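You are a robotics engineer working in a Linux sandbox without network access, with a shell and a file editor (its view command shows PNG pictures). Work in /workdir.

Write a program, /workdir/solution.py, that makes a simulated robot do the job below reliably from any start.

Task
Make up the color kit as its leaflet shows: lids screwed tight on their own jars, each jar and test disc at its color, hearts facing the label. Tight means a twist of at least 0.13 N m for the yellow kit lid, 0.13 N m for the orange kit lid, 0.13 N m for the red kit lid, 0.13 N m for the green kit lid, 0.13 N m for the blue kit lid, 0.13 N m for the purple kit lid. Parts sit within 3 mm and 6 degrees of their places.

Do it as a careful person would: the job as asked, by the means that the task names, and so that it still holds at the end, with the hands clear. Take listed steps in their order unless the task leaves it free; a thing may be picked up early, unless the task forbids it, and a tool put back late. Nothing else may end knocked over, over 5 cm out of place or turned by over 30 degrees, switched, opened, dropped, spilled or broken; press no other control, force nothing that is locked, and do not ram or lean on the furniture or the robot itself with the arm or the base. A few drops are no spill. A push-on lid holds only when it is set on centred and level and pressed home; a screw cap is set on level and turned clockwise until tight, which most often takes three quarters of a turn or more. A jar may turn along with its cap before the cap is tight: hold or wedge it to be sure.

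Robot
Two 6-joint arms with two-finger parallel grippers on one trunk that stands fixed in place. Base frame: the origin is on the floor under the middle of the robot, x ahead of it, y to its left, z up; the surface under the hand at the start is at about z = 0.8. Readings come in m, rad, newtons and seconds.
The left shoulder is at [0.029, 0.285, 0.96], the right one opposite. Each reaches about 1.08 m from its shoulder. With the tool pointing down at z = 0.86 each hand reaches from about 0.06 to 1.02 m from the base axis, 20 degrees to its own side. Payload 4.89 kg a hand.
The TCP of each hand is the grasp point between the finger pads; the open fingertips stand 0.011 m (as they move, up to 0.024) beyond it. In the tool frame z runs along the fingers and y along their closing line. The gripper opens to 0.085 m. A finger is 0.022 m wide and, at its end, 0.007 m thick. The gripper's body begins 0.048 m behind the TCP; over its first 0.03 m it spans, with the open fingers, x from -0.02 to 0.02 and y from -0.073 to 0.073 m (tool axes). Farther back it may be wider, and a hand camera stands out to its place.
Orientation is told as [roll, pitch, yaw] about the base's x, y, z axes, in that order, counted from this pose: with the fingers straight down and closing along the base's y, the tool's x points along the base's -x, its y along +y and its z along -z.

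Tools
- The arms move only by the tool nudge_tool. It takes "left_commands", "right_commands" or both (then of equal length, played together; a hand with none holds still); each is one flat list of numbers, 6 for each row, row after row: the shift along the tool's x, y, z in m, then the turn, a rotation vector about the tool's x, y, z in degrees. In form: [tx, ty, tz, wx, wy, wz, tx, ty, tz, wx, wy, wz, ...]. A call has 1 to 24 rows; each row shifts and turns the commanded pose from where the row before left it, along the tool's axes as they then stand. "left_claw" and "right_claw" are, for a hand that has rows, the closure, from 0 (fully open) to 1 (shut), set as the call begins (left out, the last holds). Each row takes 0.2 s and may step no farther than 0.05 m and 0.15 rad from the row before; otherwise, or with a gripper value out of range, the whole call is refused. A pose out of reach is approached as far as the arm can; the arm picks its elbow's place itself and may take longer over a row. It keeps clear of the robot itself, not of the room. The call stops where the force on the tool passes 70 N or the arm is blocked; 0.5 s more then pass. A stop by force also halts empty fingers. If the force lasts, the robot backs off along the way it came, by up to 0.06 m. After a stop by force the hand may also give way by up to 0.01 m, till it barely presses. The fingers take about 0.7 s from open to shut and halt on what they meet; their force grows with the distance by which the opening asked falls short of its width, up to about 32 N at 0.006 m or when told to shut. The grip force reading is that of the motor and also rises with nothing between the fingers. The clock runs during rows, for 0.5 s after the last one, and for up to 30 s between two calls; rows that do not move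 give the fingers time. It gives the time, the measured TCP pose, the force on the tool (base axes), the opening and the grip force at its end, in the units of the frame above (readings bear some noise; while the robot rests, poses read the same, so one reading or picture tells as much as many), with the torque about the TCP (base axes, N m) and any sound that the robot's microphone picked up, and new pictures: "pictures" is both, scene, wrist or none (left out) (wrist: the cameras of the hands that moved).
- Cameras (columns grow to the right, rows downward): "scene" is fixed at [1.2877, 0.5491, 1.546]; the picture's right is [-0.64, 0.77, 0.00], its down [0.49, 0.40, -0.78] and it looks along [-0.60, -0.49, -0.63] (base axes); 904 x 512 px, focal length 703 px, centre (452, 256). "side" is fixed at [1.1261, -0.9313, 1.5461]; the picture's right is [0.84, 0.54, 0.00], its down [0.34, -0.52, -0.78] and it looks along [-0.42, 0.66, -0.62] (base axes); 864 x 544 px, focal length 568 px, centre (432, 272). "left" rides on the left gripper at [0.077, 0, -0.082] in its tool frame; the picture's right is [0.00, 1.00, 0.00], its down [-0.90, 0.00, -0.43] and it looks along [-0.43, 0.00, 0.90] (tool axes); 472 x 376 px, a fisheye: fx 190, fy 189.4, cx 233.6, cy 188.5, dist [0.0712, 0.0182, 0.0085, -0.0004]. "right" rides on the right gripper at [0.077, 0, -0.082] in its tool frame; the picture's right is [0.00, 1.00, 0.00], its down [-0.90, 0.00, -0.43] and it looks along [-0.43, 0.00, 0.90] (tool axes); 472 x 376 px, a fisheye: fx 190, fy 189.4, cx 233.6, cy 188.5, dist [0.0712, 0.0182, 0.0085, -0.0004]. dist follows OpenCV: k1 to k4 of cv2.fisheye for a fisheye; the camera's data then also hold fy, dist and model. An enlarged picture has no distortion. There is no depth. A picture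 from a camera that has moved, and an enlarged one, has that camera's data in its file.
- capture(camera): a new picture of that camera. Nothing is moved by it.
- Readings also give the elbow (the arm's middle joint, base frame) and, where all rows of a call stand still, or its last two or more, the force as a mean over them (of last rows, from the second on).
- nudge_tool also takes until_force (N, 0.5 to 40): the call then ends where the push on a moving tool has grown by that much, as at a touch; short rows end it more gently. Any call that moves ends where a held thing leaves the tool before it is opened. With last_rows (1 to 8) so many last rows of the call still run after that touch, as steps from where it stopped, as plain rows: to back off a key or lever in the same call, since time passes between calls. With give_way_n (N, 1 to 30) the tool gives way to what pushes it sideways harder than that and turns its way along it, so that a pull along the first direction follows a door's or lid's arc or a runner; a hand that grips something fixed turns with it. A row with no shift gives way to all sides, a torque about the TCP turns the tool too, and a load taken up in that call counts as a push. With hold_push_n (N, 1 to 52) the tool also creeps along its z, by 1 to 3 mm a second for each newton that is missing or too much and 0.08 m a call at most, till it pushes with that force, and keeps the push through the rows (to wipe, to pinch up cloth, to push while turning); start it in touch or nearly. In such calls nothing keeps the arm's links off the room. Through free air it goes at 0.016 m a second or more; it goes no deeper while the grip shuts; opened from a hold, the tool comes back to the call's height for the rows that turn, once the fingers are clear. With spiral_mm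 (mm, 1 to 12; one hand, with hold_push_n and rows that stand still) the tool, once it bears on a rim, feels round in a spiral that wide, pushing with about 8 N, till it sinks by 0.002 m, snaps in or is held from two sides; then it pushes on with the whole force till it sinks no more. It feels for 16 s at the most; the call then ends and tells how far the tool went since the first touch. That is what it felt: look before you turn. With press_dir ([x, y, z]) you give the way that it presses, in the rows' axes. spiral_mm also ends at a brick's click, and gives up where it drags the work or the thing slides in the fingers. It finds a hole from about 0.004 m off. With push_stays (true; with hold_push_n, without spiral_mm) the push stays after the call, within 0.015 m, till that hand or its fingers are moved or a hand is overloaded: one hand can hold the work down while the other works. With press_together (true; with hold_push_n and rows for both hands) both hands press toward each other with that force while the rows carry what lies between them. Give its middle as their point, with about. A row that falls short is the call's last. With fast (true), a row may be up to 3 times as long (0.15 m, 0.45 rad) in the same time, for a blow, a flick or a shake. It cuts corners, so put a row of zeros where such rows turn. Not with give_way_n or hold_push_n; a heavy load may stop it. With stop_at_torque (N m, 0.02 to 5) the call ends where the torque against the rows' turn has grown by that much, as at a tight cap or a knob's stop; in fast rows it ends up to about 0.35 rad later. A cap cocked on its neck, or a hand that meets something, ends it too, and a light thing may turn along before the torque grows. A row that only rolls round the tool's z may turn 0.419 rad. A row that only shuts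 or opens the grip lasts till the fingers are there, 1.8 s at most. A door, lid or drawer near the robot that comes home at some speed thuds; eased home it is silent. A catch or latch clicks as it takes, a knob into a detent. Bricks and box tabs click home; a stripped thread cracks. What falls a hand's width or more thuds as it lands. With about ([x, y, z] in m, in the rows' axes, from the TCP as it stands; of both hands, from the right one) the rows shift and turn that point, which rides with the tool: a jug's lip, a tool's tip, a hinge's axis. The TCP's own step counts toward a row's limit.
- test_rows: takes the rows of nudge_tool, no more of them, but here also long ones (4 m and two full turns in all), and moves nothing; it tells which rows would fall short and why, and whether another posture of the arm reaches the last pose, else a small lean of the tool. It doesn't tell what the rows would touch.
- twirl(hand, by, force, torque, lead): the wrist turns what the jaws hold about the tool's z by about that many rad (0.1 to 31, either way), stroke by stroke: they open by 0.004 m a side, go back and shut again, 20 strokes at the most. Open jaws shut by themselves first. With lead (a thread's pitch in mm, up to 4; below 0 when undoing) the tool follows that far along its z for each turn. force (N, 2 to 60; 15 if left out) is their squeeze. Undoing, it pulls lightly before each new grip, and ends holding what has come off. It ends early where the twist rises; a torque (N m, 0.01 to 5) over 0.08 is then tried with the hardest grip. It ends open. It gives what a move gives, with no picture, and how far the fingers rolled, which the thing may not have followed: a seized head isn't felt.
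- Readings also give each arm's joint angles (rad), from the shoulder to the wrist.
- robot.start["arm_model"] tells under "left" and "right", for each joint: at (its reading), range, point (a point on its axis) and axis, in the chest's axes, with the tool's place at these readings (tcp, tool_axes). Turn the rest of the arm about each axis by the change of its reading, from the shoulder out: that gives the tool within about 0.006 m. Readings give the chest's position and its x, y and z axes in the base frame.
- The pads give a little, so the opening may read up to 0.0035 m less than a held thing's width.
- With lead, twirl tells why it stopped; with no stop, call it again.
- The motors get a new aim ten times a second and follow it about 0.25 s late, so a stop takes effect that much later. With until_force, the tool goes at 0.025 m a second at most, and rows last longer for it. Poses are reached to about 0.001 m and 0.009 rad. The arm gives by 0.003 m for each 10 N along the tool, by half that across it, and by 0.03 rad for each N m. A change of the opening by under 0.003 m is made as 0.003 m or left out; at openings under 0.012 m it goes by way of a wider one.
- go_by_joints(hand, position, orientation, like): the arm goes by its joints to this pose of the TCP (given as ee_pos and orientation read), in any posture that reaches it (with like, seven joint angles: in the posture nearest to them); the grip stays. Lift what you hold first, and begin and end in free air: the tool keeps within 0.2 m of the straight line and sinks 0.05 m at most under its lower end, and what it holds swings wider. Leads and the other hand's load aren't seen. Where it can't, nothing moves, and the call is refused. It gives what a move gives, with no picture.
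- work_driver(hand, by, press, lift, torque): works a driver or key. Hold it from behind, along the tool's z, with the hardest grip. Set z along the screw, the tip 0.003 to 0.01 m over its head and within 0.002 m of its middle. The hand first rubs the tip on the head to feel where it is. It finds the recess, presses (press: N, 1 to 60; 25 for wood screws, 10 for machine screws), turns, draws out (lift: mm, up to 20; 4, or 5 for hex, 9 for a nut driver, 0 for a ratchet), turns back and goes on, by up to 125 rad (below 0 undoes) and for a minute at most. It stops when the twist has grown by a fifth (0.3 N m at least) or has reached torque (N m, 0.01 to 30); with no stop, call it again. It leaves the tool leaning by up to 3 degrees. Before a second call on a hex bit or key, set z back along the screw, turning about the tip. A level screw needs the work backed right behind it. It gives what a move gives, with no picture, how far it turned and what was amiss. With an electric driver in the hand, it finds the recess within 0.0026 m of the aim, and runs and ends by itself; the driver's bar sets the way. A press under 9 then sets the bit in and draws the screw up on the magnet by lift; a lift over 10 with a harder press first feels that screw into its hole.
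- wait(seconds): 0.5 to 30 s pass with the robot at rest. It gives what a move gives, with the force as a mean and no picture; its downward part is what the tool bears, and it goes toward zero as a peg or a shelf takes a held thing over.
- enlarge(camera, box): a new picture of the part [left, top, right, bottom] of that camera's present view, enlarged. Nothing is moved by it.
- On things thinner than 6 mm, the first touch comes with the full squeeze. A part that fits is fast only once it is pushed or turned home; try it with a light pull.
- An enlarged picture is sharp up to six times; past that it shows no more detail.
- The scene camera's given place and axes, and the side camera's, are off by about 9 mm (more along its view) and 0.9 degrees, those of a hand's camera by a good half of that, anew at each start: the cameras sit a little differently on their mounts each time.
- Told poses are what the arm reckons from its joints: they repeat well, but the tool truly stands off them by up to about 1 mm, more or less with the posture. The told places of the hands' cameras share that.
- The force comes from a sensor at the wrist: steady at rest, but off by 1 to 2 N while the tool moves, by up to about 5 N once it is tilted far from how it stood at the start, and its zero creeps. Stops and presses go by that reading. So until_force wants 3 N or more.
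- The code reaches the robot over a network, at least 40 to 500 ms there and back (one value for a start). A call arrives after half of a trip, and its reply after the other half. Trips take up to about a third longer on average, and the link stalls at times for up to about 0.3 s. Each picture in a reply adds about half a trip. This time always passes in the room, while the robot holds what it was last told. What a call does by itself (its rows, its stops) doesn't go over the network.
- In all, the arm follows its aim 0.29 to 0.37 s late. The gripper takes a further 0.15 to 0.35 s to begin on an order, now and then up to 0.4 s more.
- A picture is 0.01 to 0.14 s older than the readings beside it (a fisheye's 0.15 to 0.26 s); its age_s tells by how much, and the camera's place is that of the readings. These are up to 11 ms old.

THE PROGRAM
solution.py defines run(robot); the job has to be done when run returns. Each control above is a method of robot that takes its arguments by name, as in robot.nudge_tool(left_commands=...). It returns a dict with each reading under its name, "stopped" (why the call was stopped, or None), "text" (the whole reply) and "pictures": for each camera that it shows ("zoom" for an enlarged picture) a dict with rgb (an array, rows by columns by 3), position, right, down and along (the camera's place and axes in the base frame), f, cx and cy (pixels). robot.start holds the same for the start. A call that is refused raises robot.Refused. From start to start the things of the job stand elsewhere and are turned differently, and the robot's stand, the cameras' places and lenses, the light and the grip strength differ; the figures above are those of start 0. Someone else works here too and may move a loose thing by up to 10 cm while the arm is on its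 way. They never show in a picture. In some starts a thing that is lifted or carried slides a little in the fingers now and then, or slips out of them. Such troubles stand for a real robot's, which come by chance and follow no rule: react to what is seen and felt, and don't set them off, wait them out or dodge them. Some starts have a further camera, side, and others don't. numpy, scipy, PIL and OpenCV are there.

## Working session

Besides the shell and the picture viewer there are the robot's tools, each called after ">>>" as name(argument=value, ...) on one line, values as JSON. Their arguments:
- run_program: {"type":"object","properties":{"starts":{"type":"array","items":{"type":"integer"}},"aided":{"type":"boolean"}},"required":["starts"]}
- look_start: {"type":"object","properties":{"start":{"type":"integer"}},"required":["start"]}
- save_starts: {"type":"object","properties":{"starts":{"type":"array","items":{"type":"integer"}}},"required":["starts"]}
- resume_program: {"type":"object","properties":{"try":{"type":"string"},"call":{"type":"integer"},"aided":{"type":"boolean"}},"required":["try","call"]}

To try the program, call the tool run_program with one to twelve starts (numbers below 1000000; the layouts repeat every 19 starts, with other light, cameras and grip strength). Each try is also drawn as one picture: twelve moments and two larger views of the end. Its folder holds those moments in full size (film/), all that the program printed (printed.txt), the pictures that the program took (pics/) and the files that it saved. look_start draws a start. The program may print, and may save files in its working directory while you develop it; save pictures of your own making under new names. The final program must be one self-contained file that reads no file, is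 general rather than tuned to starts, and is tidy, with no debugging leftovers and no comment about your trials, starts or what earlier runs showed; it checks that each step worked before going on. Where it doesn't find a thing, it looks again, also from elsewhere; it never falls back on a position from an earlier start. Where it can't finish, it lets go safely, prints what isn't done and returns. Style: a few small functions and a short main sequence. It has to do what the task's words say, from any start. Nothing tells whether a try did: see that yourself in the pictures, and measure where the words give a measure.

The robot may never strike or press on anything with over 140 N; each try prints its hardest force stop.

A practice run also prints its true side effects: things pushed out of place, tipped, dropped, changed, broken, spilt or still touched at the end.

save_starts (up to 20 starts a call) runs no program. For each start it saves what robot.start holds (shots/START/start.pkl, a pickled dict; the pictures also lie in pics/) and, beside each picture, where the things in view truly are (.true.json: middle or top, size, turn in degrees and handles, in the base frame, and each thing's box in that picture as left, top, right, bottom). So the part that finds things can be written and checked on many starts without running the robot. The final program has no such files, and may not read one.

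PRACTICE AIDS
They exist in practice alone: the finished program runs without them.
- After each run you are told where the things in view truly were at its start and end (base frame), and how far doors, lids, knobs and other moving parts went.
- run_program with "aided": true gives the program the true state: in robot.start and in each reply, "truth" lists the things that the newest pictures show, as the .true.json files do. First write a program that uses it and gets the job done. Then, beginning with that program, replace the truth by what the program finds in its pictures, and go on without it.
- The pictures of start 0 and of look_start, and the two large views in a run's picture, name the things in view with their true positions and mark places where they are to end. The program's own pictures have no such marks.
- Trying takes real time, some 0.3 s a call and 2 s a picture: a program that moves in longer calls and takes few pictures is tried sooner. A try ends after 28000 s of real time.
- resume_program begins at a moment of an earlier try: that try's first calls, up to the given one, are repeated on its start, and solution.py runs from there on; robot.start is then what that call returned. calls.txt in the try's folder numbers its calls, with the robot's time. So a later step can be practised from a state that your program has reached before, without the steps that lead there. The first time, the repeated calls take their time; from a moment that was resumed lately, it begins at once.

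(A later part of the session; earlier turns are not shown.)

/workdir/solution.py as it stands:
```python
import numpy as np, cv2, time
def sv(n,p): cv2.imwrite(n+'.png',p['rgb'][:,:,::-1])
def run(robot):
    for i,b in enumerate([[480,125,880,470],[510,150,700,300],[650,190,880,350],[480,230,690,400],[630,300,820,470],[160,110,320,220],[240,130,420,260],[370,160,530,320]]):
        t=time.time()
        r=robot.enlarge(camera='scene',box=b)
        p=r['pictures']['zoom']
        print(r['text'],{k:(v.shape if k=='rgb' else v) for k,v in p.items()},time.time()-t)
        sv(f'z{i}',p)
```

>>> run_program(starts=[3], aided=true)

```text
start 3: the program ran to its end; ended at 1 s after 8 calls; force stops 0; side effects: none; picture: runs/002_start3/film.png
truly, at the start (base frame, m): color kit rack middle [0.581, -0.034, 0.813], turned -91.0 degrees; yellow kit jar middle [0.591, 0.244, 0.82], turned 137.0 degrees; yellow test disc middle [0.586, -0.317, 0.826], turned -91.0 degrees; orange kit jar middle [0.652, 0.146, 0.82], turned -91.0 degrees; orange test disc middle [0.646, -0.318, 0.826], turned -91.0 degrees; red kit jar middle [0.589, 0.362, 0.817], turned 126.0 degrees; red test disc middle [0.588, -0.207, 0.826], turned -91.0 degrees; green kit jar middle [0.683, 0.302, 0.82], turned -91.0 degrees; green test disc middle [0.647, -0.263, 0.826], turned -91.0 degrees; blue kit jar middle [0.584, 0.147, 0.82], turned -91.0 degrees; blue test disc middle [0.648, -0.208, 0.826], turned -91.0 degrees; purple kit jar middle [0.653, 0.243, 0.82], turned 104.0 degrees; purple test disc middle [0.587, -0.262, 0.826], turned -91.0 degrees; green kit bottle middle [0.634, -0.383, 0.834], turned -91.0 degrees; graphite block middle [0.534, -0.385, 0.812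], turned -88.0 degrees; yellow kit lid middle [0.511, -0.203, 0.811], turned -114.0 degrees
truly, at the end (base frame, m): color kit rack middle [0.581, -0.034, 0.813], turned -91.0 degrees; yellow kit jar middle [0.591, 0.244, 0.82], turned 137.0 degrees; yellow test disc middle [0.586, -0.317, 0.826], turned -91.0 degrees; orange kit jar middle [0.652, 0.146, 0.82], turned -91.0 degrees; orange test disc middle [0.646, -0.318, 0.826], turned -91.0 degrees; red kit jar middle [0.589, 0.362, 0.817], turned 126.0 degrees; red test disc middle [0.588, -0.207, 0.826], turned -91.0 degrees; green kit jar middle [0.683, 0.302, 0.82], turned -91.0 degrees; green test disc middle [0.647, -0.263, 0.826], turned -91.0 degrees; blue kit jar middle [0.584, 0.147, 0.82], turned -91.0 degrees; blue test disc middle [0.648, -0.208, 0.826], turned -91.0 degrees; purple kit jar middle [0.653, 0.243, 0.82], turned 104.0 degrees; purple test disc middle [0.587, -0.262, 0.826], turned -91.0 degrees; green kit bottle middle [0.634, -0.383, 0.834], turned -91.0 degrees; graphite block middle [0.534, -0.385, 0.812], turned -88.0 degrees; yellow kit lid middle [0.511, -0.203, 0.811], turned -114.0 degrees
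: array([ 0.5999, -0.8001,  0.    ]), 'down': array([-0.4878, -0.3657, -0.7927]), 'along': array([ 0.6342,  0.4755, -0.6097]), 'f': 1043.8, 'cx': 233.2, 'cy': 194.4, 'age_s': 0.101, 'rgb': (512, 904, 3)} 0.9355218410491943
3.41 times; it has an f, cx and cy of its own {'position': array([-0.1465, -0.8836,  1.5288]), 'right': array([ 0.5999, -0.8001,  0.    ]), 'down': array([-0.4878, -0.3657, -0.7927]), 'along': array([ 0.6342,  0.4755, -0.6097]), 'f': 2400.8, 'cx': -70.2, 'cy': 361.8, 'age_s': 0.108, 'rgb': (512, 904, 3)} 0.8235988616943359
3.20 times; it has an f, cx and cy of its own {'position': array([-0.1465, -0.8836,  1.5288]), 'right': array([ 0.5999, -0.8001,  0.    ]), 'down': array([-0.4878, -0.3657, -0.7927]), 'along': array([ 0.6342,  0.4755, -0.6097]), 'f': 2250.7, 'cx': -542.4, 'cy': 211.2, 'age_s': 0.102, 'rgb': (512, 904, 3)} 0.7428162097930908
3.01 times; it has an f, cx and cy of its own {'position': array([-0.1465, -0.8836,  1.5288]), 'right': array([ 0.5999, -0.8001,  0.    ]), 'down': array([-0.4878, -0.3657, -0.7927]), 'along': array([ 0.6342,  0.4755, -0.6097]), 'f': 2118.3, 'cx': 51.4, 'cy': 78.3, 'age_s': 0.109, 'rgb': (512, 904, 3)} 0.7176876068115234
3.01 times; it has an f, cx and cy of its own {'position': array([-0.1465, -0.8836,  1.5288]), 'right': array([ 0.5999, -0.8001,  0.    ]), 'down': array([-0.4878, -0.3657, -0.7927]), 'along': array([ 0.6342,  0.4755, -0.6097]), 'f': 2118.3, 'cx': -370.2, 'cy': -132.5, 'age_s': 0.126, 'rgb': (512, 904, 3)} 0.7156815528869629
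4.65 times; it has an f, cx and cy of its own {'position': array([-0.1465, -0.8836,  1.5288]), 'right': array([ 0.5999, -0.8001,  0.    ]), 'down': array([-0.4878, -0.3657, -0.7927]), 'along': array([ 0.6342,  0.4755, -0.6097]), 'f': 3273.8, 'cx': 1438.8, 'cy': 679.6, 'age_s': 0.101, 'rgb': (512, 904, 3)} 0.9567663669586182
3.94 times; it has an f, cx and cy of its own {'position': array([-0.1465, -0.8836,  1.5288]), 'right': array([ 0.5999, -0.8001,  0.    ]), 'down': array([-0.4878, -0.3657, -0.7927]), 'along': array([ 0.6342,  0.4755, -0.6097]), 'f': 2770.1, 'cx': 932.5, 'cy': 496.2, 'age_s': 0.118, 'rgb': (512, 904, 3)} 0.8275561332702637
3.20 times; it has an f, cx and cy of its own {'position': array([-0.1465, -0.8836,  1.5288]), 'right': array([ 0.5999, -0.8001,  0.    ]), 'down': array([-0.4878, -0.3657, -0.7927]), 'along': array([ 0.6342,  0.4755, -0.6097]), 'f': 2250.7, 'cx': 458.4, 'cy': 307.2, 'age_s': 0.102, 'rgb': (512, 904, 3)} 0.7666375637054443
```

View /workdir/v/m1.png

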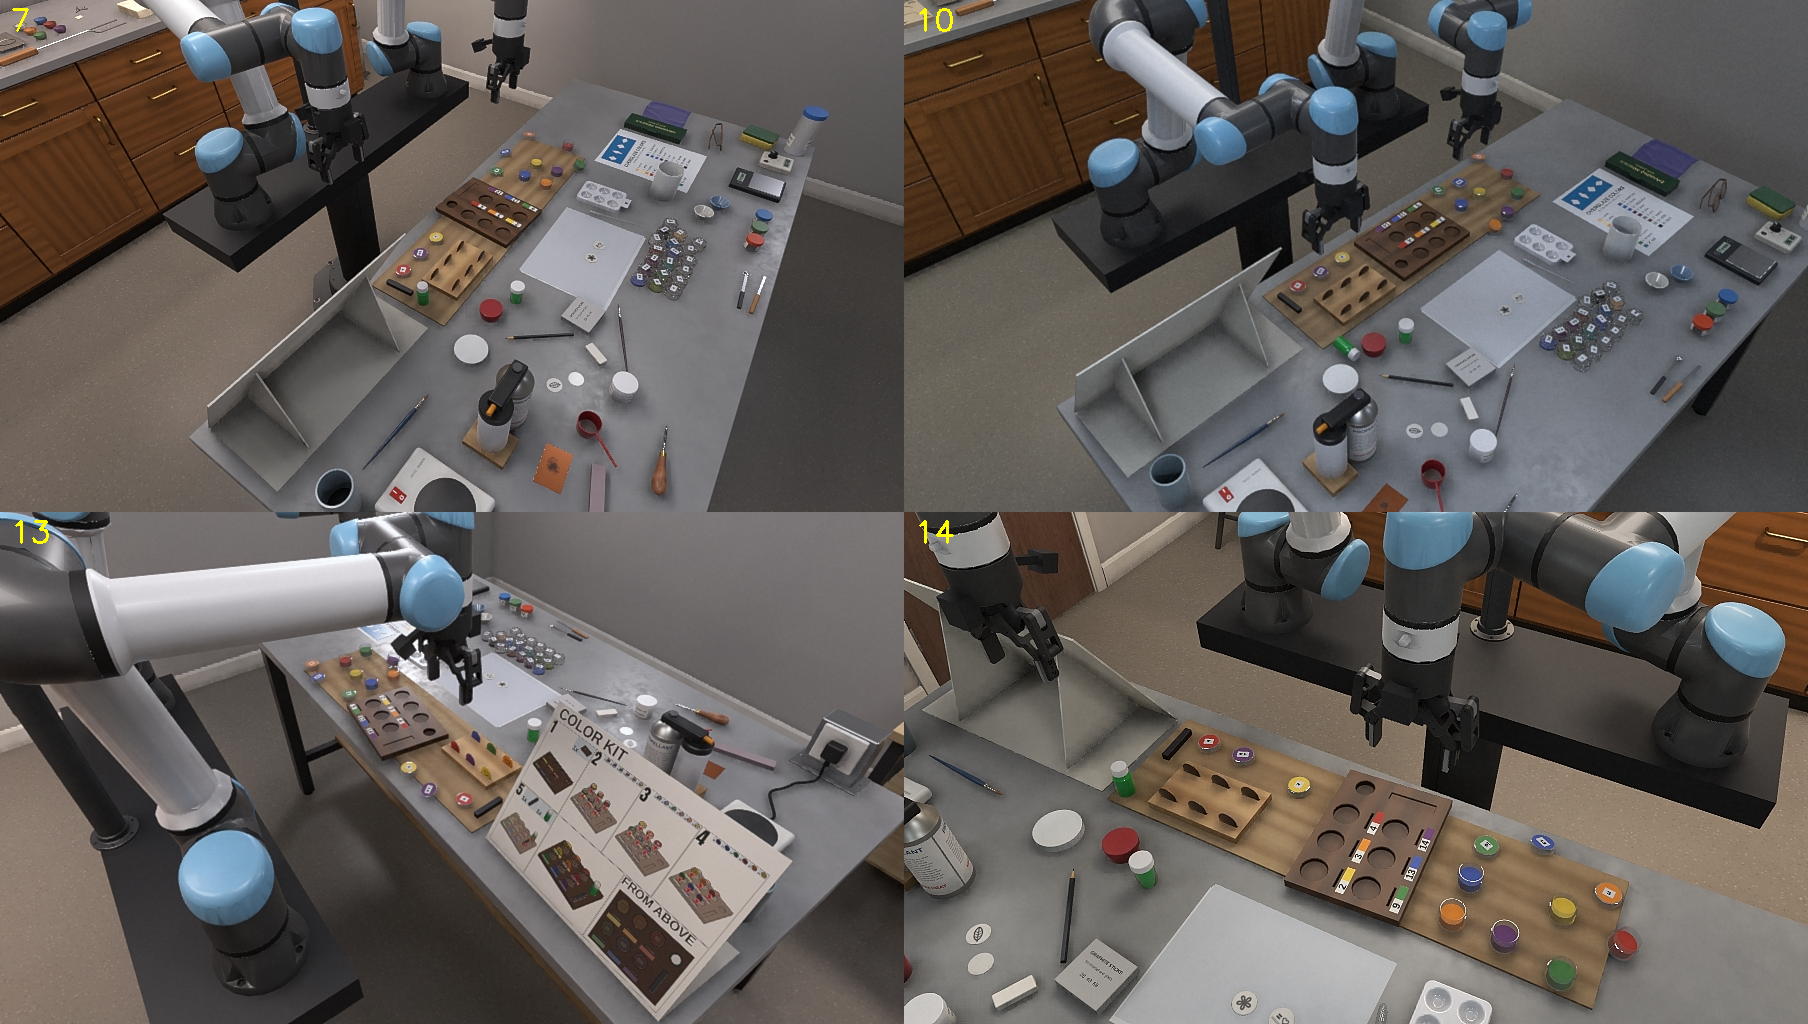

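```bash
cd /workdir; ls -R runs | head -50
```

```text
runs:
002_start3

runs/002_start3:
calls.txt
film
film.png
pics
printed.txt
solution.py
z0.png
z1.png
z2.png
z3.png
z4.png
z5.png
z6.png
z7.png

runs/002_start3/film:
00_0s.png
01_0s.png
02_0s.png
03_0s.png
04_0s.png
05_0s.png
06_1s.png
07_1s.png
08_1s.png
09_1s.png
10_1s.png
11_1s.png

runs/002_start3/pics:
000_left.json
000_left.png
000_right.json
000_right.png
000_scene.json
000_scene.png
000_side.json
000_side.png
001_zoom.json
001_zoom.png
002_zoom.json
002_zoom.png
003_zoom.json
003_zoom.png
004_zoom.json
004_zoom.png
```

View /workdir/runs/002_start3/z0.png

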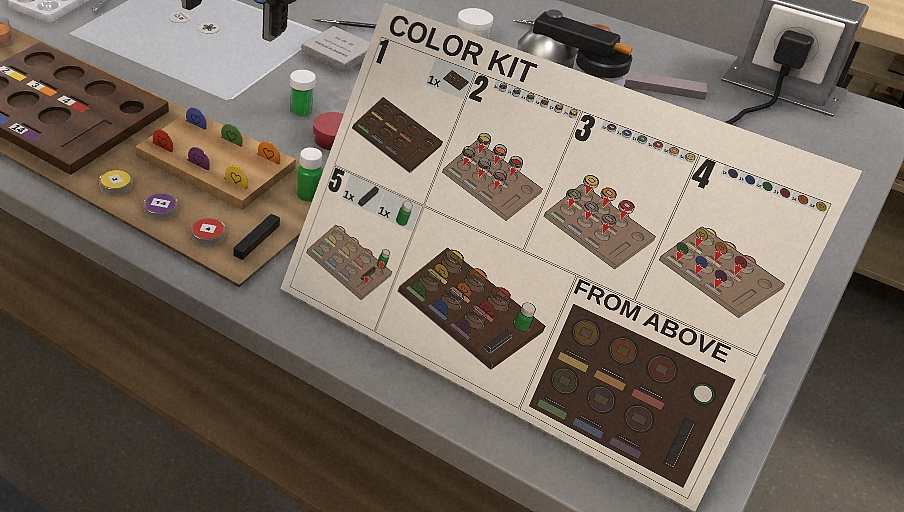

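```bash
cd /workdir; mkdir -p dev; cat > dev/lib0.py <<'E'
import numpy as np, cv2, time, pickle, json
from scipy.spatial.transform import Rotation as Rot
R0=np.diag([-1.,1,-1])
def ori(rpy): return Rot.from_euler('xyz',rpy).as_matrix()@R0
def down(yaw,pitch=0,roll=0): return Rot.from_euler('xyz',[roll,pitch,yaw],degrees=True).as_matrix()@R0
class B:
    def __init__(s,robot):
        s.r=robot; s.last=dict(robot.start); s.n=0; s.t0=time.time()
    def upd(s,r):
        s.last.update({k:v for k,v in r.items() if k!='pictures'}); return r
    def pose(s,h): return np.array(s.last[h+'_ee_pos']),ori(s.last[h+'_orientation'])
    def rows(s,p0,Ra,p1,Rb,step=0.045,ang=0.14):
        rv=Rot.from_matrix(Ra.T@Rb).as_rotvec()
        n=max(1,int(np.ceil(max(np.linalg.norm(p1-p0)/step,np.linalg.norm(rv)/ang))))
        out=[];R=Ra
        for i in range(n):
            out.append(list(R.T@(p1-p0)/n)+list(np.degrees(rv/n)))
            R=R@Rot.from_rotvec(rv/n).as_matrix()
        return out
    def nudge(s,h,rows,claw=None,**k):
        r=None
        for i in range(0,len(rows),24):
            a={h+'_commands':[float(x) for row in rows[i:i+24] for x in row]}
            if claw is not None: a[h+'_claw']=float(claw)
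            r=s.upd(s.r.nudge_tool(**a,**k))
            if r['stopped']: break
        return r
    def move(s,h,p,R=None,claw=None,step=0.045,ang=0.14,**k):
        p0,Ra=s.pose(h)
        return s.nudge(h,s.rows(p0,Ra,np.array(p,float),Ra if R is None else R,step,ang),claw,**k)
    def grip(s,h,w):
        return s.nudge(h,[[0]*6],claw=min(1,max(0,1-w/0.085)))
    def save(s,name,p):
        cv2.imwrite(name+'.png',p['rgb'][:,:,::-1])
        pickle.dump((p,{k:v for k,v in s.last.items() if k!='pictures'}),open(name+'.pkl','wb'))
    def cap(s,c,name):
        r=s.upd(s.r.capture(camera=c)); p=r['pictures'][c]; s.save(name,p); return p
    def zoom(s,c,box,name):
        r=s.upd(s.r.enlarge(camera=c,box=[int(x) for x in box])); p=r['pictures']['zoom']; s.save(name,p); return p
    def zoomat(s,c,cam,X,half,name):
        u=proj(cam,np.array([X]))[0]
        return s.zoom(c,[u[0]-half,u[1]-half*0.75,u[0]+half,u[1]+half*0.75],name)
    def truth(s,name):
        t=s.last['truth']
        return [x for x in t if x['name']==name][0]
def proj(c,X):
    d=(np.asarray(X,float)-c['position'])@np.array([c['right'],c['down'],c['along']]).T
    if 'dist' in c:
        r=np.hypot(d[...,0],d[...,1]); th=np.arctan2(r,d[...,2]); k=c['dist']
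        s=th*(1+k[0]*th**2+k[1]*th**4+k[2]*th**6+k[3]*th**8)/np.maximum(r,1e-12)
        return np.stack([c['cx']+c['f']*d[...,0]*s,c['cy']+c['fy']*d[...,1]*s],-1)
    return np.stack([c['cx']+c['f']*d[...,0]/d[...,2],c['cy']+c['f']*d[...,1]/d[...,2]],-1)
E
cat > dev/e1.py <<'E'
def run(robot):
    b=B(robot)
    print(robot.start['truth'][:2])
    t=time.time()
    r=b.move('right',[0.50,-0.42,1.15],down(0)); print(r['text'],time.time()-t)
    r=b.move('right',[0.42,-0.60,1.10],down(0,-20)); print(r['text'],time.time()-t)
    c=b.cap('right','a0'); print(time.time()-t)
    p=b.zoom('right',[100,60,372,280],'a1'); print({k:(v.shape if k=='rgb' else v) for k,v in p.items()},time.time()-t)
    b.move('right',[0.5,-0.42,1.15],down(0))
    b.move('right',[0.62,-0.18,0.92],down(0))
    c=b.cap('right','b0')
    b.zoomat('right',c,[0.66,-0.18,0.82],90,'b1')
    b.zoomat('right',c,[0.638,-0.178,0.826],40,'b2')
    b.zoomat('right',c,[0.511,-0.111,0.81],45,'b3')
    b.move('right',[0.6,-0.3,1.1],down(0))
    b.move('left',[0.62,0.05,0.95],down(0))
    c=b.cap('left','c0')
    b.zoomat('left',c,[0.627,0.05,0.82],125,'c1')
    b.zoomat('left',c,[0.60,0.05,0.82],45,'c2')
    b.move('left',[0.64,0.28,0.90],down(0))
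    c=b.cap('left','d0')
    b.zoomat('left',c,[0.647,0.31,0.82],40,'d1')
    b.zoomat('left',c,[0.738,0.291,0.82],40,'d2')
    b.zoomat('left',c,[0.627,0.231,0.82],40,'d3')
    print(time.time()-t,b.last['clock'])
E
cat dev/lib0.py dev/e1.py > solution.py
```

```text
(no output)
```

>>> run_program(starts=[0], aided=true)

```text
start 0: the program ran to its end; ended at 24 s after 20 calls; force stops 0; side effects: none; picture: runs/003_start0/film.png
truly, at the start (base frame, m): color kit rack middle [0.627, 0.05, 0.813], turned -90.0 degrees; yellow kit jar middle [0.647, 0.31, 0.82], turned 30.0 degrees; yellow test disc middle [0.638, -0.233, 0.826], turned -90.0 degrees; orange kit jar middle [0.726, 0.208, 0.82], turned 29.0 degrees; orange test disc middle [0.698, -0.233, 0.826], turned -90.0 degrees; red kit jar middle [0.627, 0.375, 0.82], turned -90.0 degrees; red test disc middle [0.638, -0.123, 0.826], turned -90.0 degrees; green kit jar middle [0.745, 0.378, 0.817], turned -7.0 degrees; green test disc middle [0.698, -0.178, 0.826], turned -90.0 degrees; blue kit jar middle [0.627, 0.231, 0.82], turned -90.0 degrees; blue test disc middle [0.698, -0.123, 0.826], turned -90.0 degrees; purple kit jar middle [0.738, 0.291, 0.819], turned -59.0 degrees; purple test disc middle [0.638, -0.178, 0.826], turned -90.0 degrees; green kit bottle middle [0.725, -0.311, 0.834], turned -45.0 degrees; graphite block middle [0.587, -0.302, 0.812], turned -87.0 degrees; yellow kit lid middle [0.511, -0.111, 0.809], turned 4.0 degrees
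truly, at the end (base frame, m): color kit rack middle [0.627, 0.05, 0.813], turned -90.0 degrees; yellow kit jar middle [0.647, 0.31, 0.82], turned 30.0 degrees; yellow test disc middle [0.638, -0.233, 0.826], turned -90.0 degrees; orange kit jar middle [0.726, 0.208, 0.82], turned 29.0 degrees; orange test disc middle [0.698, -0.233, 0.826], turned -90.0 degrees; red kit jar middle [0.627, 0.375, 0.82], turned -90.0 degrees; red test disc middle [0.638, -0.123, 0.826], turned -90.0 degrees; green kit jar middle [0.745, 0.378, 0.817], turned -7.0 degrees; green test disc middle [0.698, -0.178, 0.826], turned -90.0 degrees; blue kit jar middle [0.627, 0.231, 0.82], turned -90.0 degrees; blue test disc middle [0.698, -0.123, 0.826], turned -90.0 degrees; purple kit jar middle [0.738, 0.291, 0.819], turned -59.0 degrees; purple test disc middle [0.638, -0.178, 0.826], turned -90.0 degrees; green kit bottle middle [0.725, -0.311, 0.834], turned -45.0 degrees; graphite block middle [0.587, -0.302, 0.812], turned -87.0 degrees; yellow kit lid middle [0.511, -0.111, 0.809], turned 4.0 degrees
[{'name': 'color kit rack', 'centre': [0.627, 0.05, 0.813], 'size': [0.232, 0.17, 0.015], 'yaw': -90.0, 'tilt': 0, 'foot_top_z': [0.806, 0.821]}, {'name': 'yellow kit jar', 'centre': [0.647, 0.31, 0.82], 'size': [0.037, 0.037, 0.028], 'yaw': 30.0, 'tilt': 0, 'foot_top_z': [0.806, 0.834]}]
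clock: 2.0
left_ee_pos: [0.5327, 0.1743, 1.1187]
left_orientation: [0.0, 0.0, 0.0]
left_force: [-0.5, -0.7, 0.1]
left_torque: [0.09, -0.07, 0.0]
left_gripper_width: 0.0853
left_grip_force: 0.1
left_joint angles: [0.225, 0.058, 0.0, 1.574, 1.632, 1.571, 0.225]
left_elbow: [0.0821, 0.4079, 1.384]
right_ee_pos: [0.4996, -0.4195, 1.15]
right_orientation: [0.005, -0.001, -0.002]
right_force: [-0.4, 0.2, 0.0]
right_torque: [-0.03, -0.05, -0.02]
right_gripper_width: 0.0853
right_grip_force: 0.0
right_joint angles: [-0.312, -0.175, 0.0, 1.71, 1.536, 1.564, -0.311]
right_elbow: [-0.0078, -0.3912, 1.379]
right joints allow a turn about the tool's z of: [3.316, -2.618]
chest position: [-0.0, 0.0001, 0.96]
chest axes: [[1.0, -0.0001, 0.0], [0.0001, 1.0, 0.0], [0.0, 0.0, 1.0]] 2.8956260681152344
clock: 4.1
left_ee_pos: [0.5328, 0.1742, 1.1186]
left_orientation: [0.0, 0.0, 0.0]
left_force: [0.0, -0.4, -0.2]
left_torque: [0.05, -0.01, 0.0]
left_gripper_width: 0.0853
left_grip_force: 0.0
left_joint angles: [0.225, 0.058, 0.0, 1.574, 1.632, 1.571, 0.225]
left_elbow: [0.0821, 0.4079, 1.384]
right_ee_pos: [0.4206, -0.6008, 1.1012]
right_orientation: [-0.005, -0.346, 0.003]
right_force: [0.2, -0.4, 0.1]
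right_torque: [0.04, 0.05, 0.01]
right_gripper_width: 0.0853
right_grip_force: 0.0
right_joint angles: [-0.99, -0.45, 0.0, 2.107, 1.854, 1.285, -0.965]
right_elbow: [-0.036, -0.261, 1.3419]
right joints allow a turn about the tool's z of: [4.014, -2.094]
chest position: [0.0001, -0.0, 0.96]
chest axes: [[1.0, -0.0001, 0.0], [0.0001, 1.0, 0.0001], [0.0, -0.0001, 1.0]] 5.9868552684783936
7.7666003704071045
{'position': array([ 0.3217, -0.6008,  1.1516]), 'right': array([-0.0017,  1.    , -0.0053]), 'down': array([0.7052, 0.0049, 0.7091]), 'along': array([ 0.709 , -0.0025, -0.7052]), 'f': 249.9, 'cx': 230.3, 'cy': 273.5, 'age_s': 0.193, 'rgb': (472, 472, 3)} 9.320230484008789
42.16039729118347 21.5
```

```bash
cd /workdir; ls runs; cat runs/003*/printed.txt | head -80
```

```text
002_start3
003_start0
[{'name': 'color kit rack', 'centre': [0.627, 0.05, 0.813], 'size': [0.232, 0.17, 0.015], 'yaw': -90.0, 'tilt': 0, 'foot_top_z': [0.806, 0.821]}, {'name': 'yellow kit jar', 'centre': [0.647, 0.31, 0.82], 'size': [0.037, 0.037, 0.028], 'yaw': 30.0, 'tilt': 0, 'foot_top_z': [0.806, 0.834]}]
clock: 2.0
left_ee_pos: [0.5327, 0.1743, 1.1187]
left_orientation: [0.0, 0.0, 0.0]
left_force: [-0.5, -0.7, 0.1]
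left_torque: [0.09, -0.07, 0.0]
left_gripper_width: 0.0853
left_grip_force: 0.1
left_joint angles: [0.225, 0.058, 0.0, 1.574, 1.632, 1.571, 0.225]
left_elbow: [0.0821, 0.4079, 1.384]
right_ee_pos: [0.4996, -0.4195, 1.15]
right_orientation: [0.005, -0.001, -0.002]
right_force: [-0.4, 0.2, 0.0]
right_torque: [-0.03, -0.05, -0.02]
right_gripper_width: 0.0853
right_grip_force: 0.0
right_joint angles: [-0.312, -0.175, 0.0, 1.71, 1.536, 1.564, -0.311]
right_elbow: [-0.0078, -0.3912, 1.379]
right joints allow a turn about the tool's z of: [3.316, -2.618]
chest position: [-0.0, 0.0001, 0.96]
chest axes: [[1.0, -0.0001, 0.0], [0.0001, 1.0, 0.0], [0.0, 0.0, 1.0]] 2.8956260681152344
clock: 4.1
left_ee_pos: [0.5328, 0.1742, 1.1186]
left_orientation: [0.0, 0.0, 0.0]
left_force: [0.0, -0.4, -0.2]
left_torque: [0.05, -0.01, 0.0]
left_gripper_width: 0.0853
left_grip_force: 0.0
left_joint angles: [0.225, 0.058, 0.0, 1.574, 1.632, 1.571, 0.225]
left_elbow: [0.0821, 0.4079, 1.384]
right_ee_pos: [0.4206, -0.6008, 1.1012]
right_orientation: [-0.005, -0.346, 0.003]
right_force: [0.2, -0.4, 0.1]
right_torque: [0.04, 0.05, 0.01]
right_gripper_width: 0.0853
right_grip_force: 0.0
right_joint angles: [-0.99, -0.45, 0.0, 2.107, 1.854, 1.285, -0.965]
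right_elbow: [-0.036, -0.261, 1.3419]
right joints allow a turn about the tool's z of: [4.014, -2.094]
chest position: [0.0001, -0.0, 0.96]
chest axes: [[1.0, -0.0001, 0.0], [0.0001, 1.0, 0.0001], [0.0, -0.0001, 1.0]] 5.9868552684783936
7.7666003704071045
{'position': array([ 0.3217, -0.6008,  1.1516]), 'right': array([-0.0017,  1.    , -0.0053]), 'down': array([0.7052, 0.0049, 0.7091]), 'along': array([ 0.709 , -0.0025, -0.7052]), 'f': 249.9, 'cx': 230.3, 'cy': 273.5, 'age_s': 0.193, 'rgb': (472, 472, 3)} 9.320230484008789
42.16039729118347 21.5
```

```bash
cd /workdir; cat > dev/mont.py <<'E'
import sys,cv2,numpy as np,os
def mont(files,out,cols=3,size=None,lab=True):
    ims=[cv2.imread(f) if isinstance(f,str) else f for f in files]
    if size: ims=[cv2.resize(i,None,fx=size/max(i.shape[:2]),fy=size/max(i.shape[:2]),interpolation=cv2.INTER_CUBIC) for i in ims]
    H=max(i.shape[0] for i in ims);W=max(i.shape[1] for i in ims)
    rows=(len(ims)+cols-1)//cols
    o=np.zeros((H*rows,W*cols,3),np.uint8)
    for k,i in enumerate(ims):
        if i.ndim==2: i=cv2.cvtColor(i,cv2.COLOR_GRAY2BGR)
        i=i.copy()
        if lab and isinstance(files[k],str): cv2.putText(i,os.path.basename(files[k])[:-4],(4,16),0,0.55,(0,255,255),1)
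        o[k//cols*H:k//cols*H+i.shape[0],k%cols*W:k%cols*W+i.shape[1]]=i
    cv2.imwrite(out,o)
if __name__=='__main__':
    mont(sys.argv[3:],'/workdir/v/m.png',int(sys.argv[1]),int(sys.argv[2]) or None)
E
cd runs/003_start0; python3 ../../dev/mont.py 4 0 a1.png b0.png b1.png b2.png b3.png c0.png c1.png c2.png d0.png d1.png d2.png d3.png
```

```text
(no output)
```

View /workdir/v/m.png

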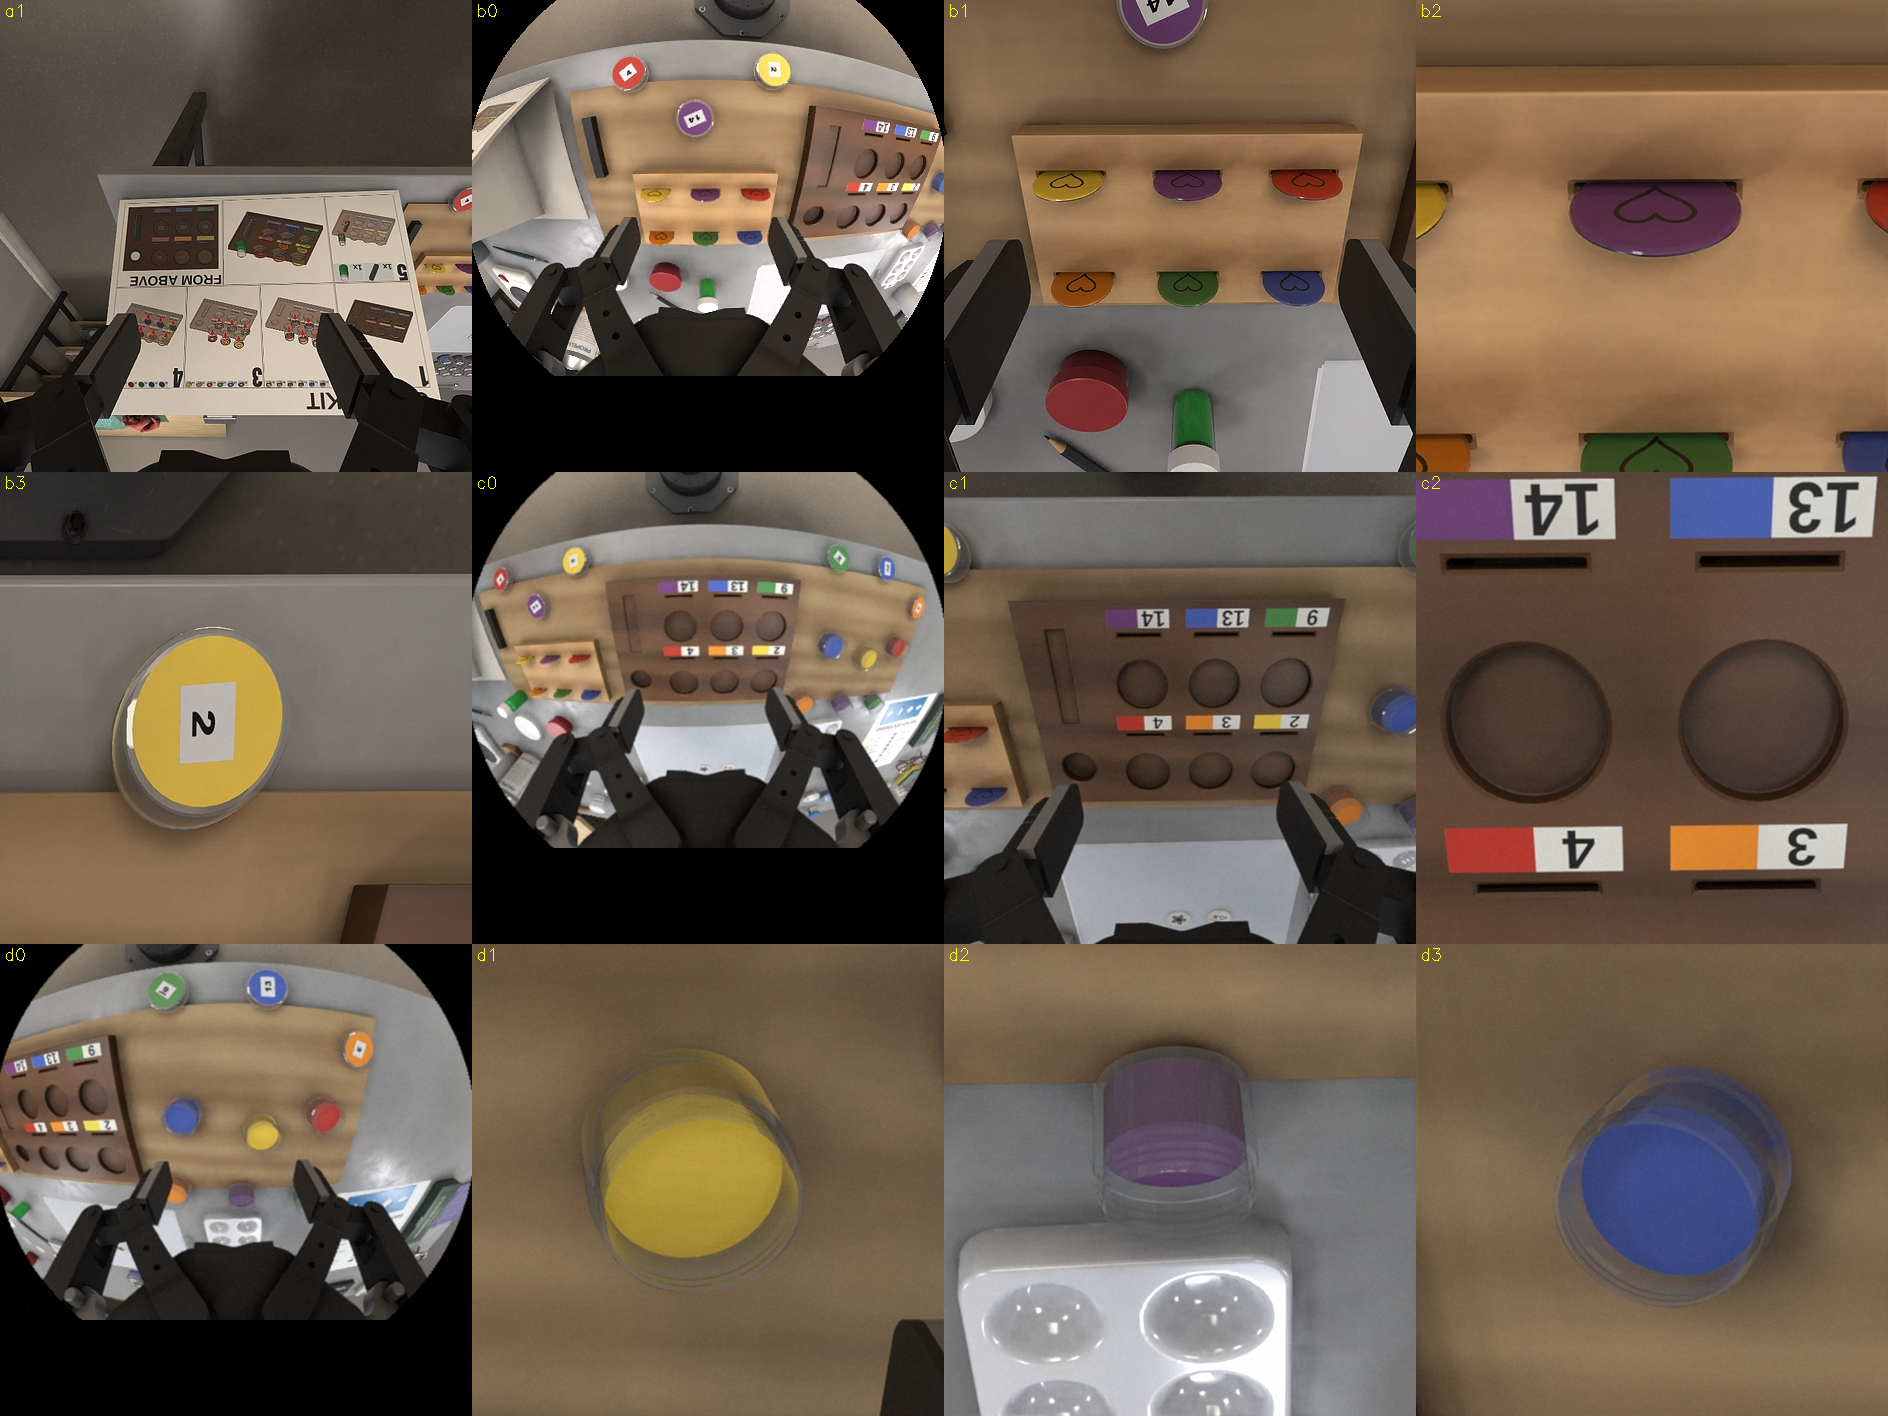

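```bash
cd /workdir; cat > dev/e1.py <<'E'
def run(robot):
    b=B(robot)
    r=b.move('right',[0.50,-0.42,1.15],down(0))
    r=b.move('right',[0.42,-0.60,1.10],down(0,-20))
    r=b.move('right',[0.43,-0.60,1.06],down(0,-20))
    c=b.cap('right','a0')
    def z(X,h,n):
        u=proj(c,np.array([X]))[0]
        b.zoom('right',[u[0]-h,u[1]-h,u[0]+h,u[1]+h],n)
    def ray(u,v): 
        return None
    k=0
    for (u,v) in [(170,188),(235,185),(300,180),(325,250),(270,255),(210,255),(160,255)]:
        b.zoom('right',[u-42,v-42,u+42,v+42],f'a{k+1}'); k+=1
    b.move('right',[0.5,-0.42,1.15],down(0))
    # straight-down views of the rack
    for i,(yaw,x,y) in enumerate([(0,0.627,0.05),(90,0.627,0.05),(-90,0.627,0.05),(0,0.60,0.0),(0,0.66,0.1)]):
        R=down(yaw,25)
        campos=np.array([x,y,1.04])
        b.move('left',campos-R@np.array([0.077,0,-0.082]),R)
        c=b.cap('left',f'c{i}')
        u=proj(c,np.array([[0.627,0.05,0.821]]))[0]
        b.zoom('left',[u[0]-105,u[1]-105,u[0]+105,u[1]+105],f'cz{i}')
        if i==0:
            for j,(dx,dy) in enumerate([(-.04,-.06),(-.04,.06),(.04,-.06),(.04,.06)]):
                u=proj(c,np.array([[0.627+dx,0.05+dy,0.821]]))[0]
                b.zoom('left',[u[0]-55,u[1]-55,u[0]+55,u[1]+55],f'cq{j}')
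E
cat dev/lib0.py dev/e1.py > solution.py
```

```text
(no output)
```

>>> run_program(starts=[0], aided=true)

```text
start 0: the program ran to its end; ended at 37 s after 31 calls; force stops 0; side effects: none; picture: runs/004_start0/film.png
truly, at the start (base frame, m): color kit rack middle [0.627, 0.05, 0.813], turned -90.0 degrees; yellow kit jar middle [0.647, 0.31, 0.82], turned 30.0 degrees; yellow test disc middle [0.638, -0.233, 0.826], turned -90.0 degrees; orange kit jar middle [0.726, 0.208, 0.82], turned 29.0 degrees; orange test disc middle [0.698, -0.233, 0.826], turned -90.0 degrees; red kit jar middle [0.627, 0.375, 0.82], turned -90.0 degrees; red test disc middle [0.638, -0.123, 0.826], turned -90.0 degrees; green kit jar middle [0.745, 0.378, 0.817], turned -7.0 degrees; green test disc middle [0.698, -0.178, 0.826], turned -90.0 degrees; blue kit jar middle [0.627, 0.231, 0.82], turned -90.0 degrees; blue test disc middle [0.698, -0.123, 0.826], turned -90.0 degrees; purple kit jar middle [0.738, 0.291, 0.819], turned -59.0 degrees; purple test disc middle [0.638, -0.178, 0.826], turned -90.0 degrees; green kit bottle middle [0.725, -0.311, 0.834], turned -45.0 degrees; graphite block middle [0.587, -0.302, 0.812], turned -87.0 degrees; yellow kit lid middle [0.511, -0.111, 0.809], turned 4.0 degrees
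truly, at the end (base frame, m): color kit rack middle [0.627, 0.05, 0.813], turned -90.0 degrees; yellow kit jar middle [0.647, 0.31, 0.82], turned 30.0 degrees; yellow test disc middle [0.638, -0.233, 0.826], turned -90.0 degrees; orange kit jar middle [0.726, 0.208, 0.82], turned 29.0 degrees; orange test disc middle [0.698, -0.233, 0.826], turned -90.0 degrees; red kit jar middle [0.627, 0.375, 0.82], turned -90.0 degrees; red test disc middle [0.638, -0.123, 0.826], turned -90.0 degrees; green kit jar middle [0.745, 0.378, 0.817], turned -7.0 degrees; green test disc middle [0.698, -0.178, 0.826], turned -90.0 degrees; blue kit jar middle [0.627, 0.231, 0.82], turned -90.0 degrees; blue test disc middle [0.698, -0.123, 0.826], turned -90.0 degrees; purple kit jar middle [0.738, 0.291, 0.819], turned -59.0 degrees; purple test disc middle [0.638, -0.178, 0.826], turned -90.0 degrees; green kit bottle middle [0.725, -0.311, 0.834], turned -45.0 degrees; graphite block middle [0.587, -0.302, 0.812], turned -87.0 degrees; yellow kit lid middle [0.511, -0.111, 0.809], turned 4.0 degrees
```

```bash
cd /workdir; cd runs/004*; python3 - <<'E'
import sys; sys.path.insert(0,'/workdir/dev')
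from mont import mont
import cv2
mont([cv2.imread(f'a{i}.png')[::-1,::-1].copy() for i in range(8)],'/workdir/v/m.png',4)
E
```

```text
(no output)
```

View /workdir/v/m.png

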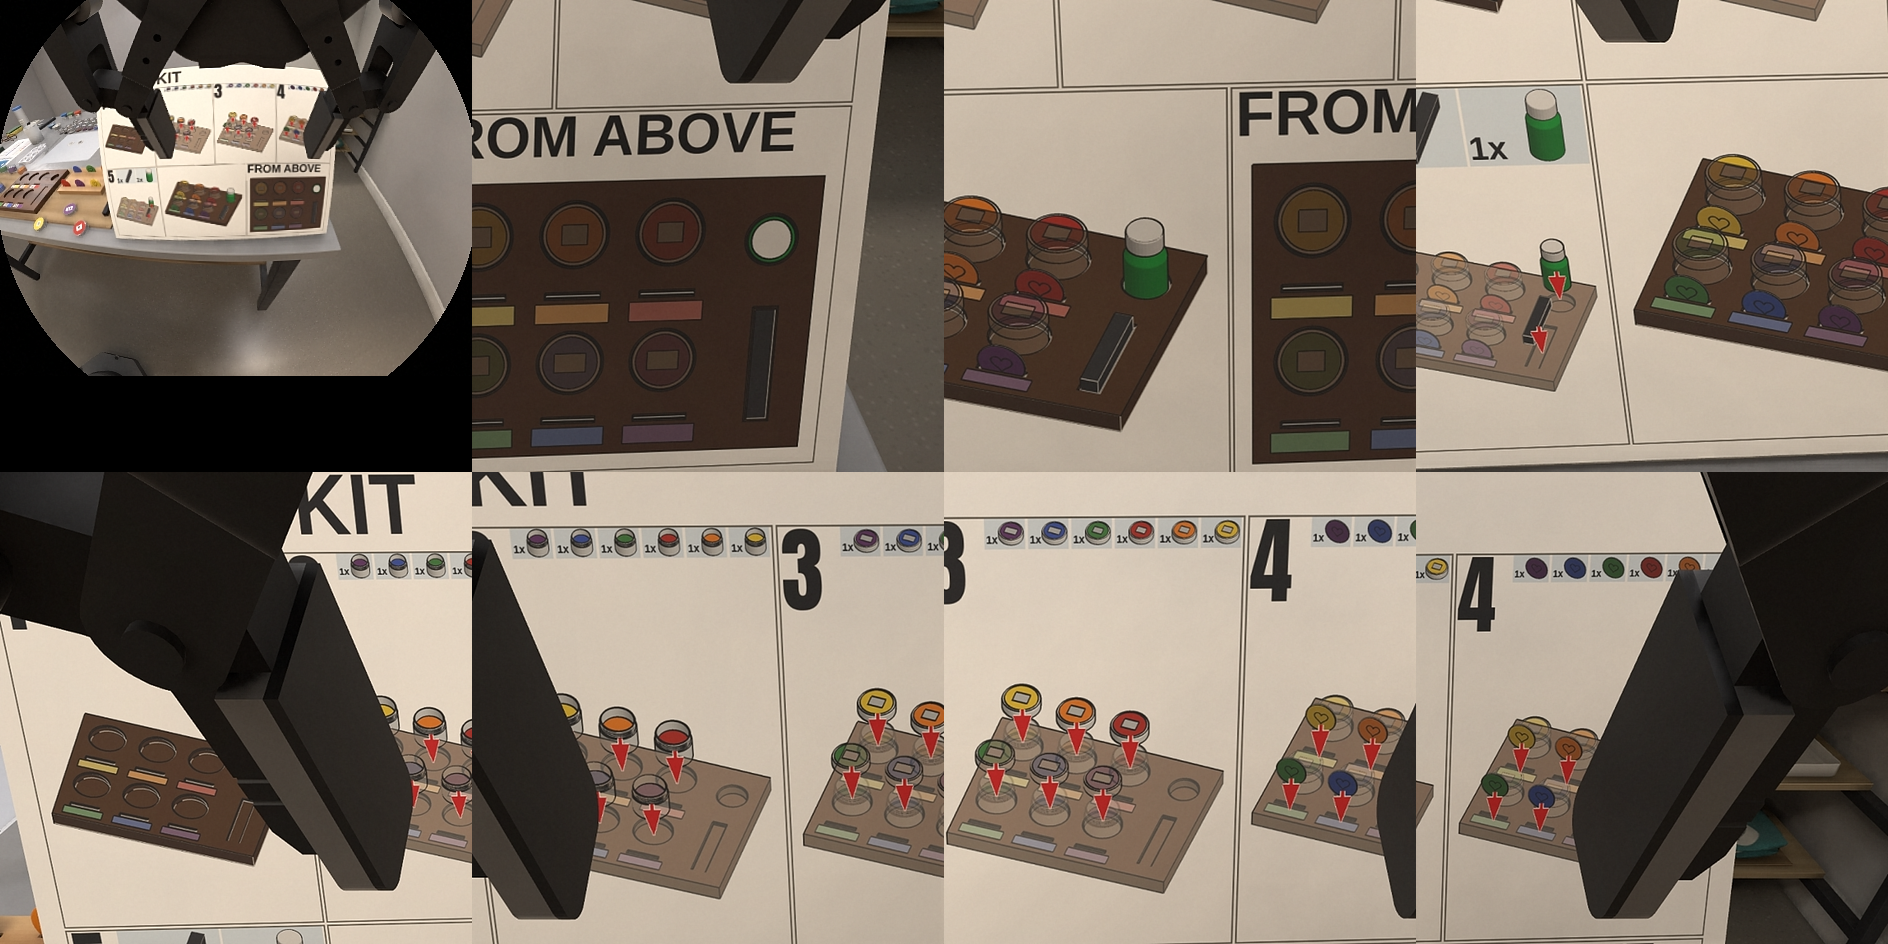

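```bash
cd /workdir; cd runs/004*; python3 ../../dev/mont.py 4 0 cz0.png cz1.png cz2.png c1.png cq0.png cq1.png cq2.png cq3.png; python3 - <<'E'
import pickle
for n in ['cz0','cq0','cq1','c0']:
    p,l=pickle.load(open(n+'.pkl','rb')); print({k:(v.shape if k=='rgb' else v) for k,v in p.items()}); print(l['text'][:300]); print(l['left_ee_pos'],l['left_orientation'])
E
head -40 calls.txt
```

```text
{'position': array([0.6275, 0.0505, 1.0402]), 'right': array([ 0.003 ,  1.    , -0.0021]), 'down': array([ 1.    , -0.003 ,  0.0083]), 'along': array([ 0.0083, -0.0021, -1.    ]), 'f': 359.0, 'cx': 237.4, 'cy': 242.4, 'age_s': 0.212, 'rgb': (472, 472, 3)}
1.89 times; it has an f, cx and cy of its own
[0.6623, 0.0497, 0.9333] [-0.002, 0.436, -0.005]
{'position': array([0.6275, 0.0505, 1.0402]), 'right': array([ 0.003 ,  1.    , -0.0021]), 'down': array([ 1.    , -0.003 ,  0.0084]), 'along': array([ 0.0084, -0.0021, -1.    ]), 'f': 704.3, 'cx': 458.6, 'cy': 391.6, 'age_s': 0.222, 'rgb': (472, 472, 3)}
3.71 times; it has an f, cx and cy of its own
[0.6623, 0.0497, 0.9333] [-0.002, 0.436, -0.005]
{'position': array([0.6275, 0.0505, 1.0402]), 'right': array([ 0.003,  1.   , -0.002]), 'down': array([ 1.    , -0.003 ,  0.0084]), 'along': array([ 0.0084, -0.0021, -1.    ]), 'f': 705.6, 'cx': 17.9, 'cy': 395.9, 'age_s': 0.192, 'rgb': (472, 472, 3)}
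3.71 times; it has an f, cx and cy of its own
[0.6623, 0.0497, 0.9333] [-0.002, 0.436, -0.005]
{'position': array([0.6275, 0.0504, 1.0401]), 'right': array([ 0.0032,  1.    , -0.002 ]), 'down': array([ 1.    , -0.0031,  0.0078]), 'along': array([ 0.0078, -0.002 , -1.    ]), 'f': 190.0, 'cx': 233.6, 'cy': 188.5, 'fy': 189.4, 'dist': array([ 0.0712,  0.0182,  0.0085, -0.0004]), 'model': 'fisheye', 'age_s': 0.222, 'rgb': (376, 472, 3)}
taken
[0.6623, 0.0497, 0.9333] [-0.002, 0.436, -0.005]
1 2.0 s nudge_tool
2 4.1 s nudge_tool
3 5.4 s nudge_tool
4 5.8 s capture
5 6.4 s enlarge
6 7.0 s enlarge
7 7.7 s enlarge
8 8.3 s enlarge
9 9.0 s enlarge
10 9.6 s enlarge
11 10.2 s enlarge
12 12.6 s nudge_tool
13 14.8 s nudge_tool
14 15.2 s capture
15 15.9 s enlarge
16 16.5 s enlarge
17 17.1 s enlarge
18 17.7 s enlarge
19 18.3 s enlarge
20 22.1 s nudge_tool
21 22.5 s capture
22 23.1 s enlarge
23 26.3 s nudge_tool
24 26.6 s capture
25 27.3 s enlarge
26 32.6 s nudge_tool
27 33.0 s capture
28 33.6 s enlarge
29 35.5 s nudge_tool
30 35.9 s capture
31 36.5 s enlarge
```

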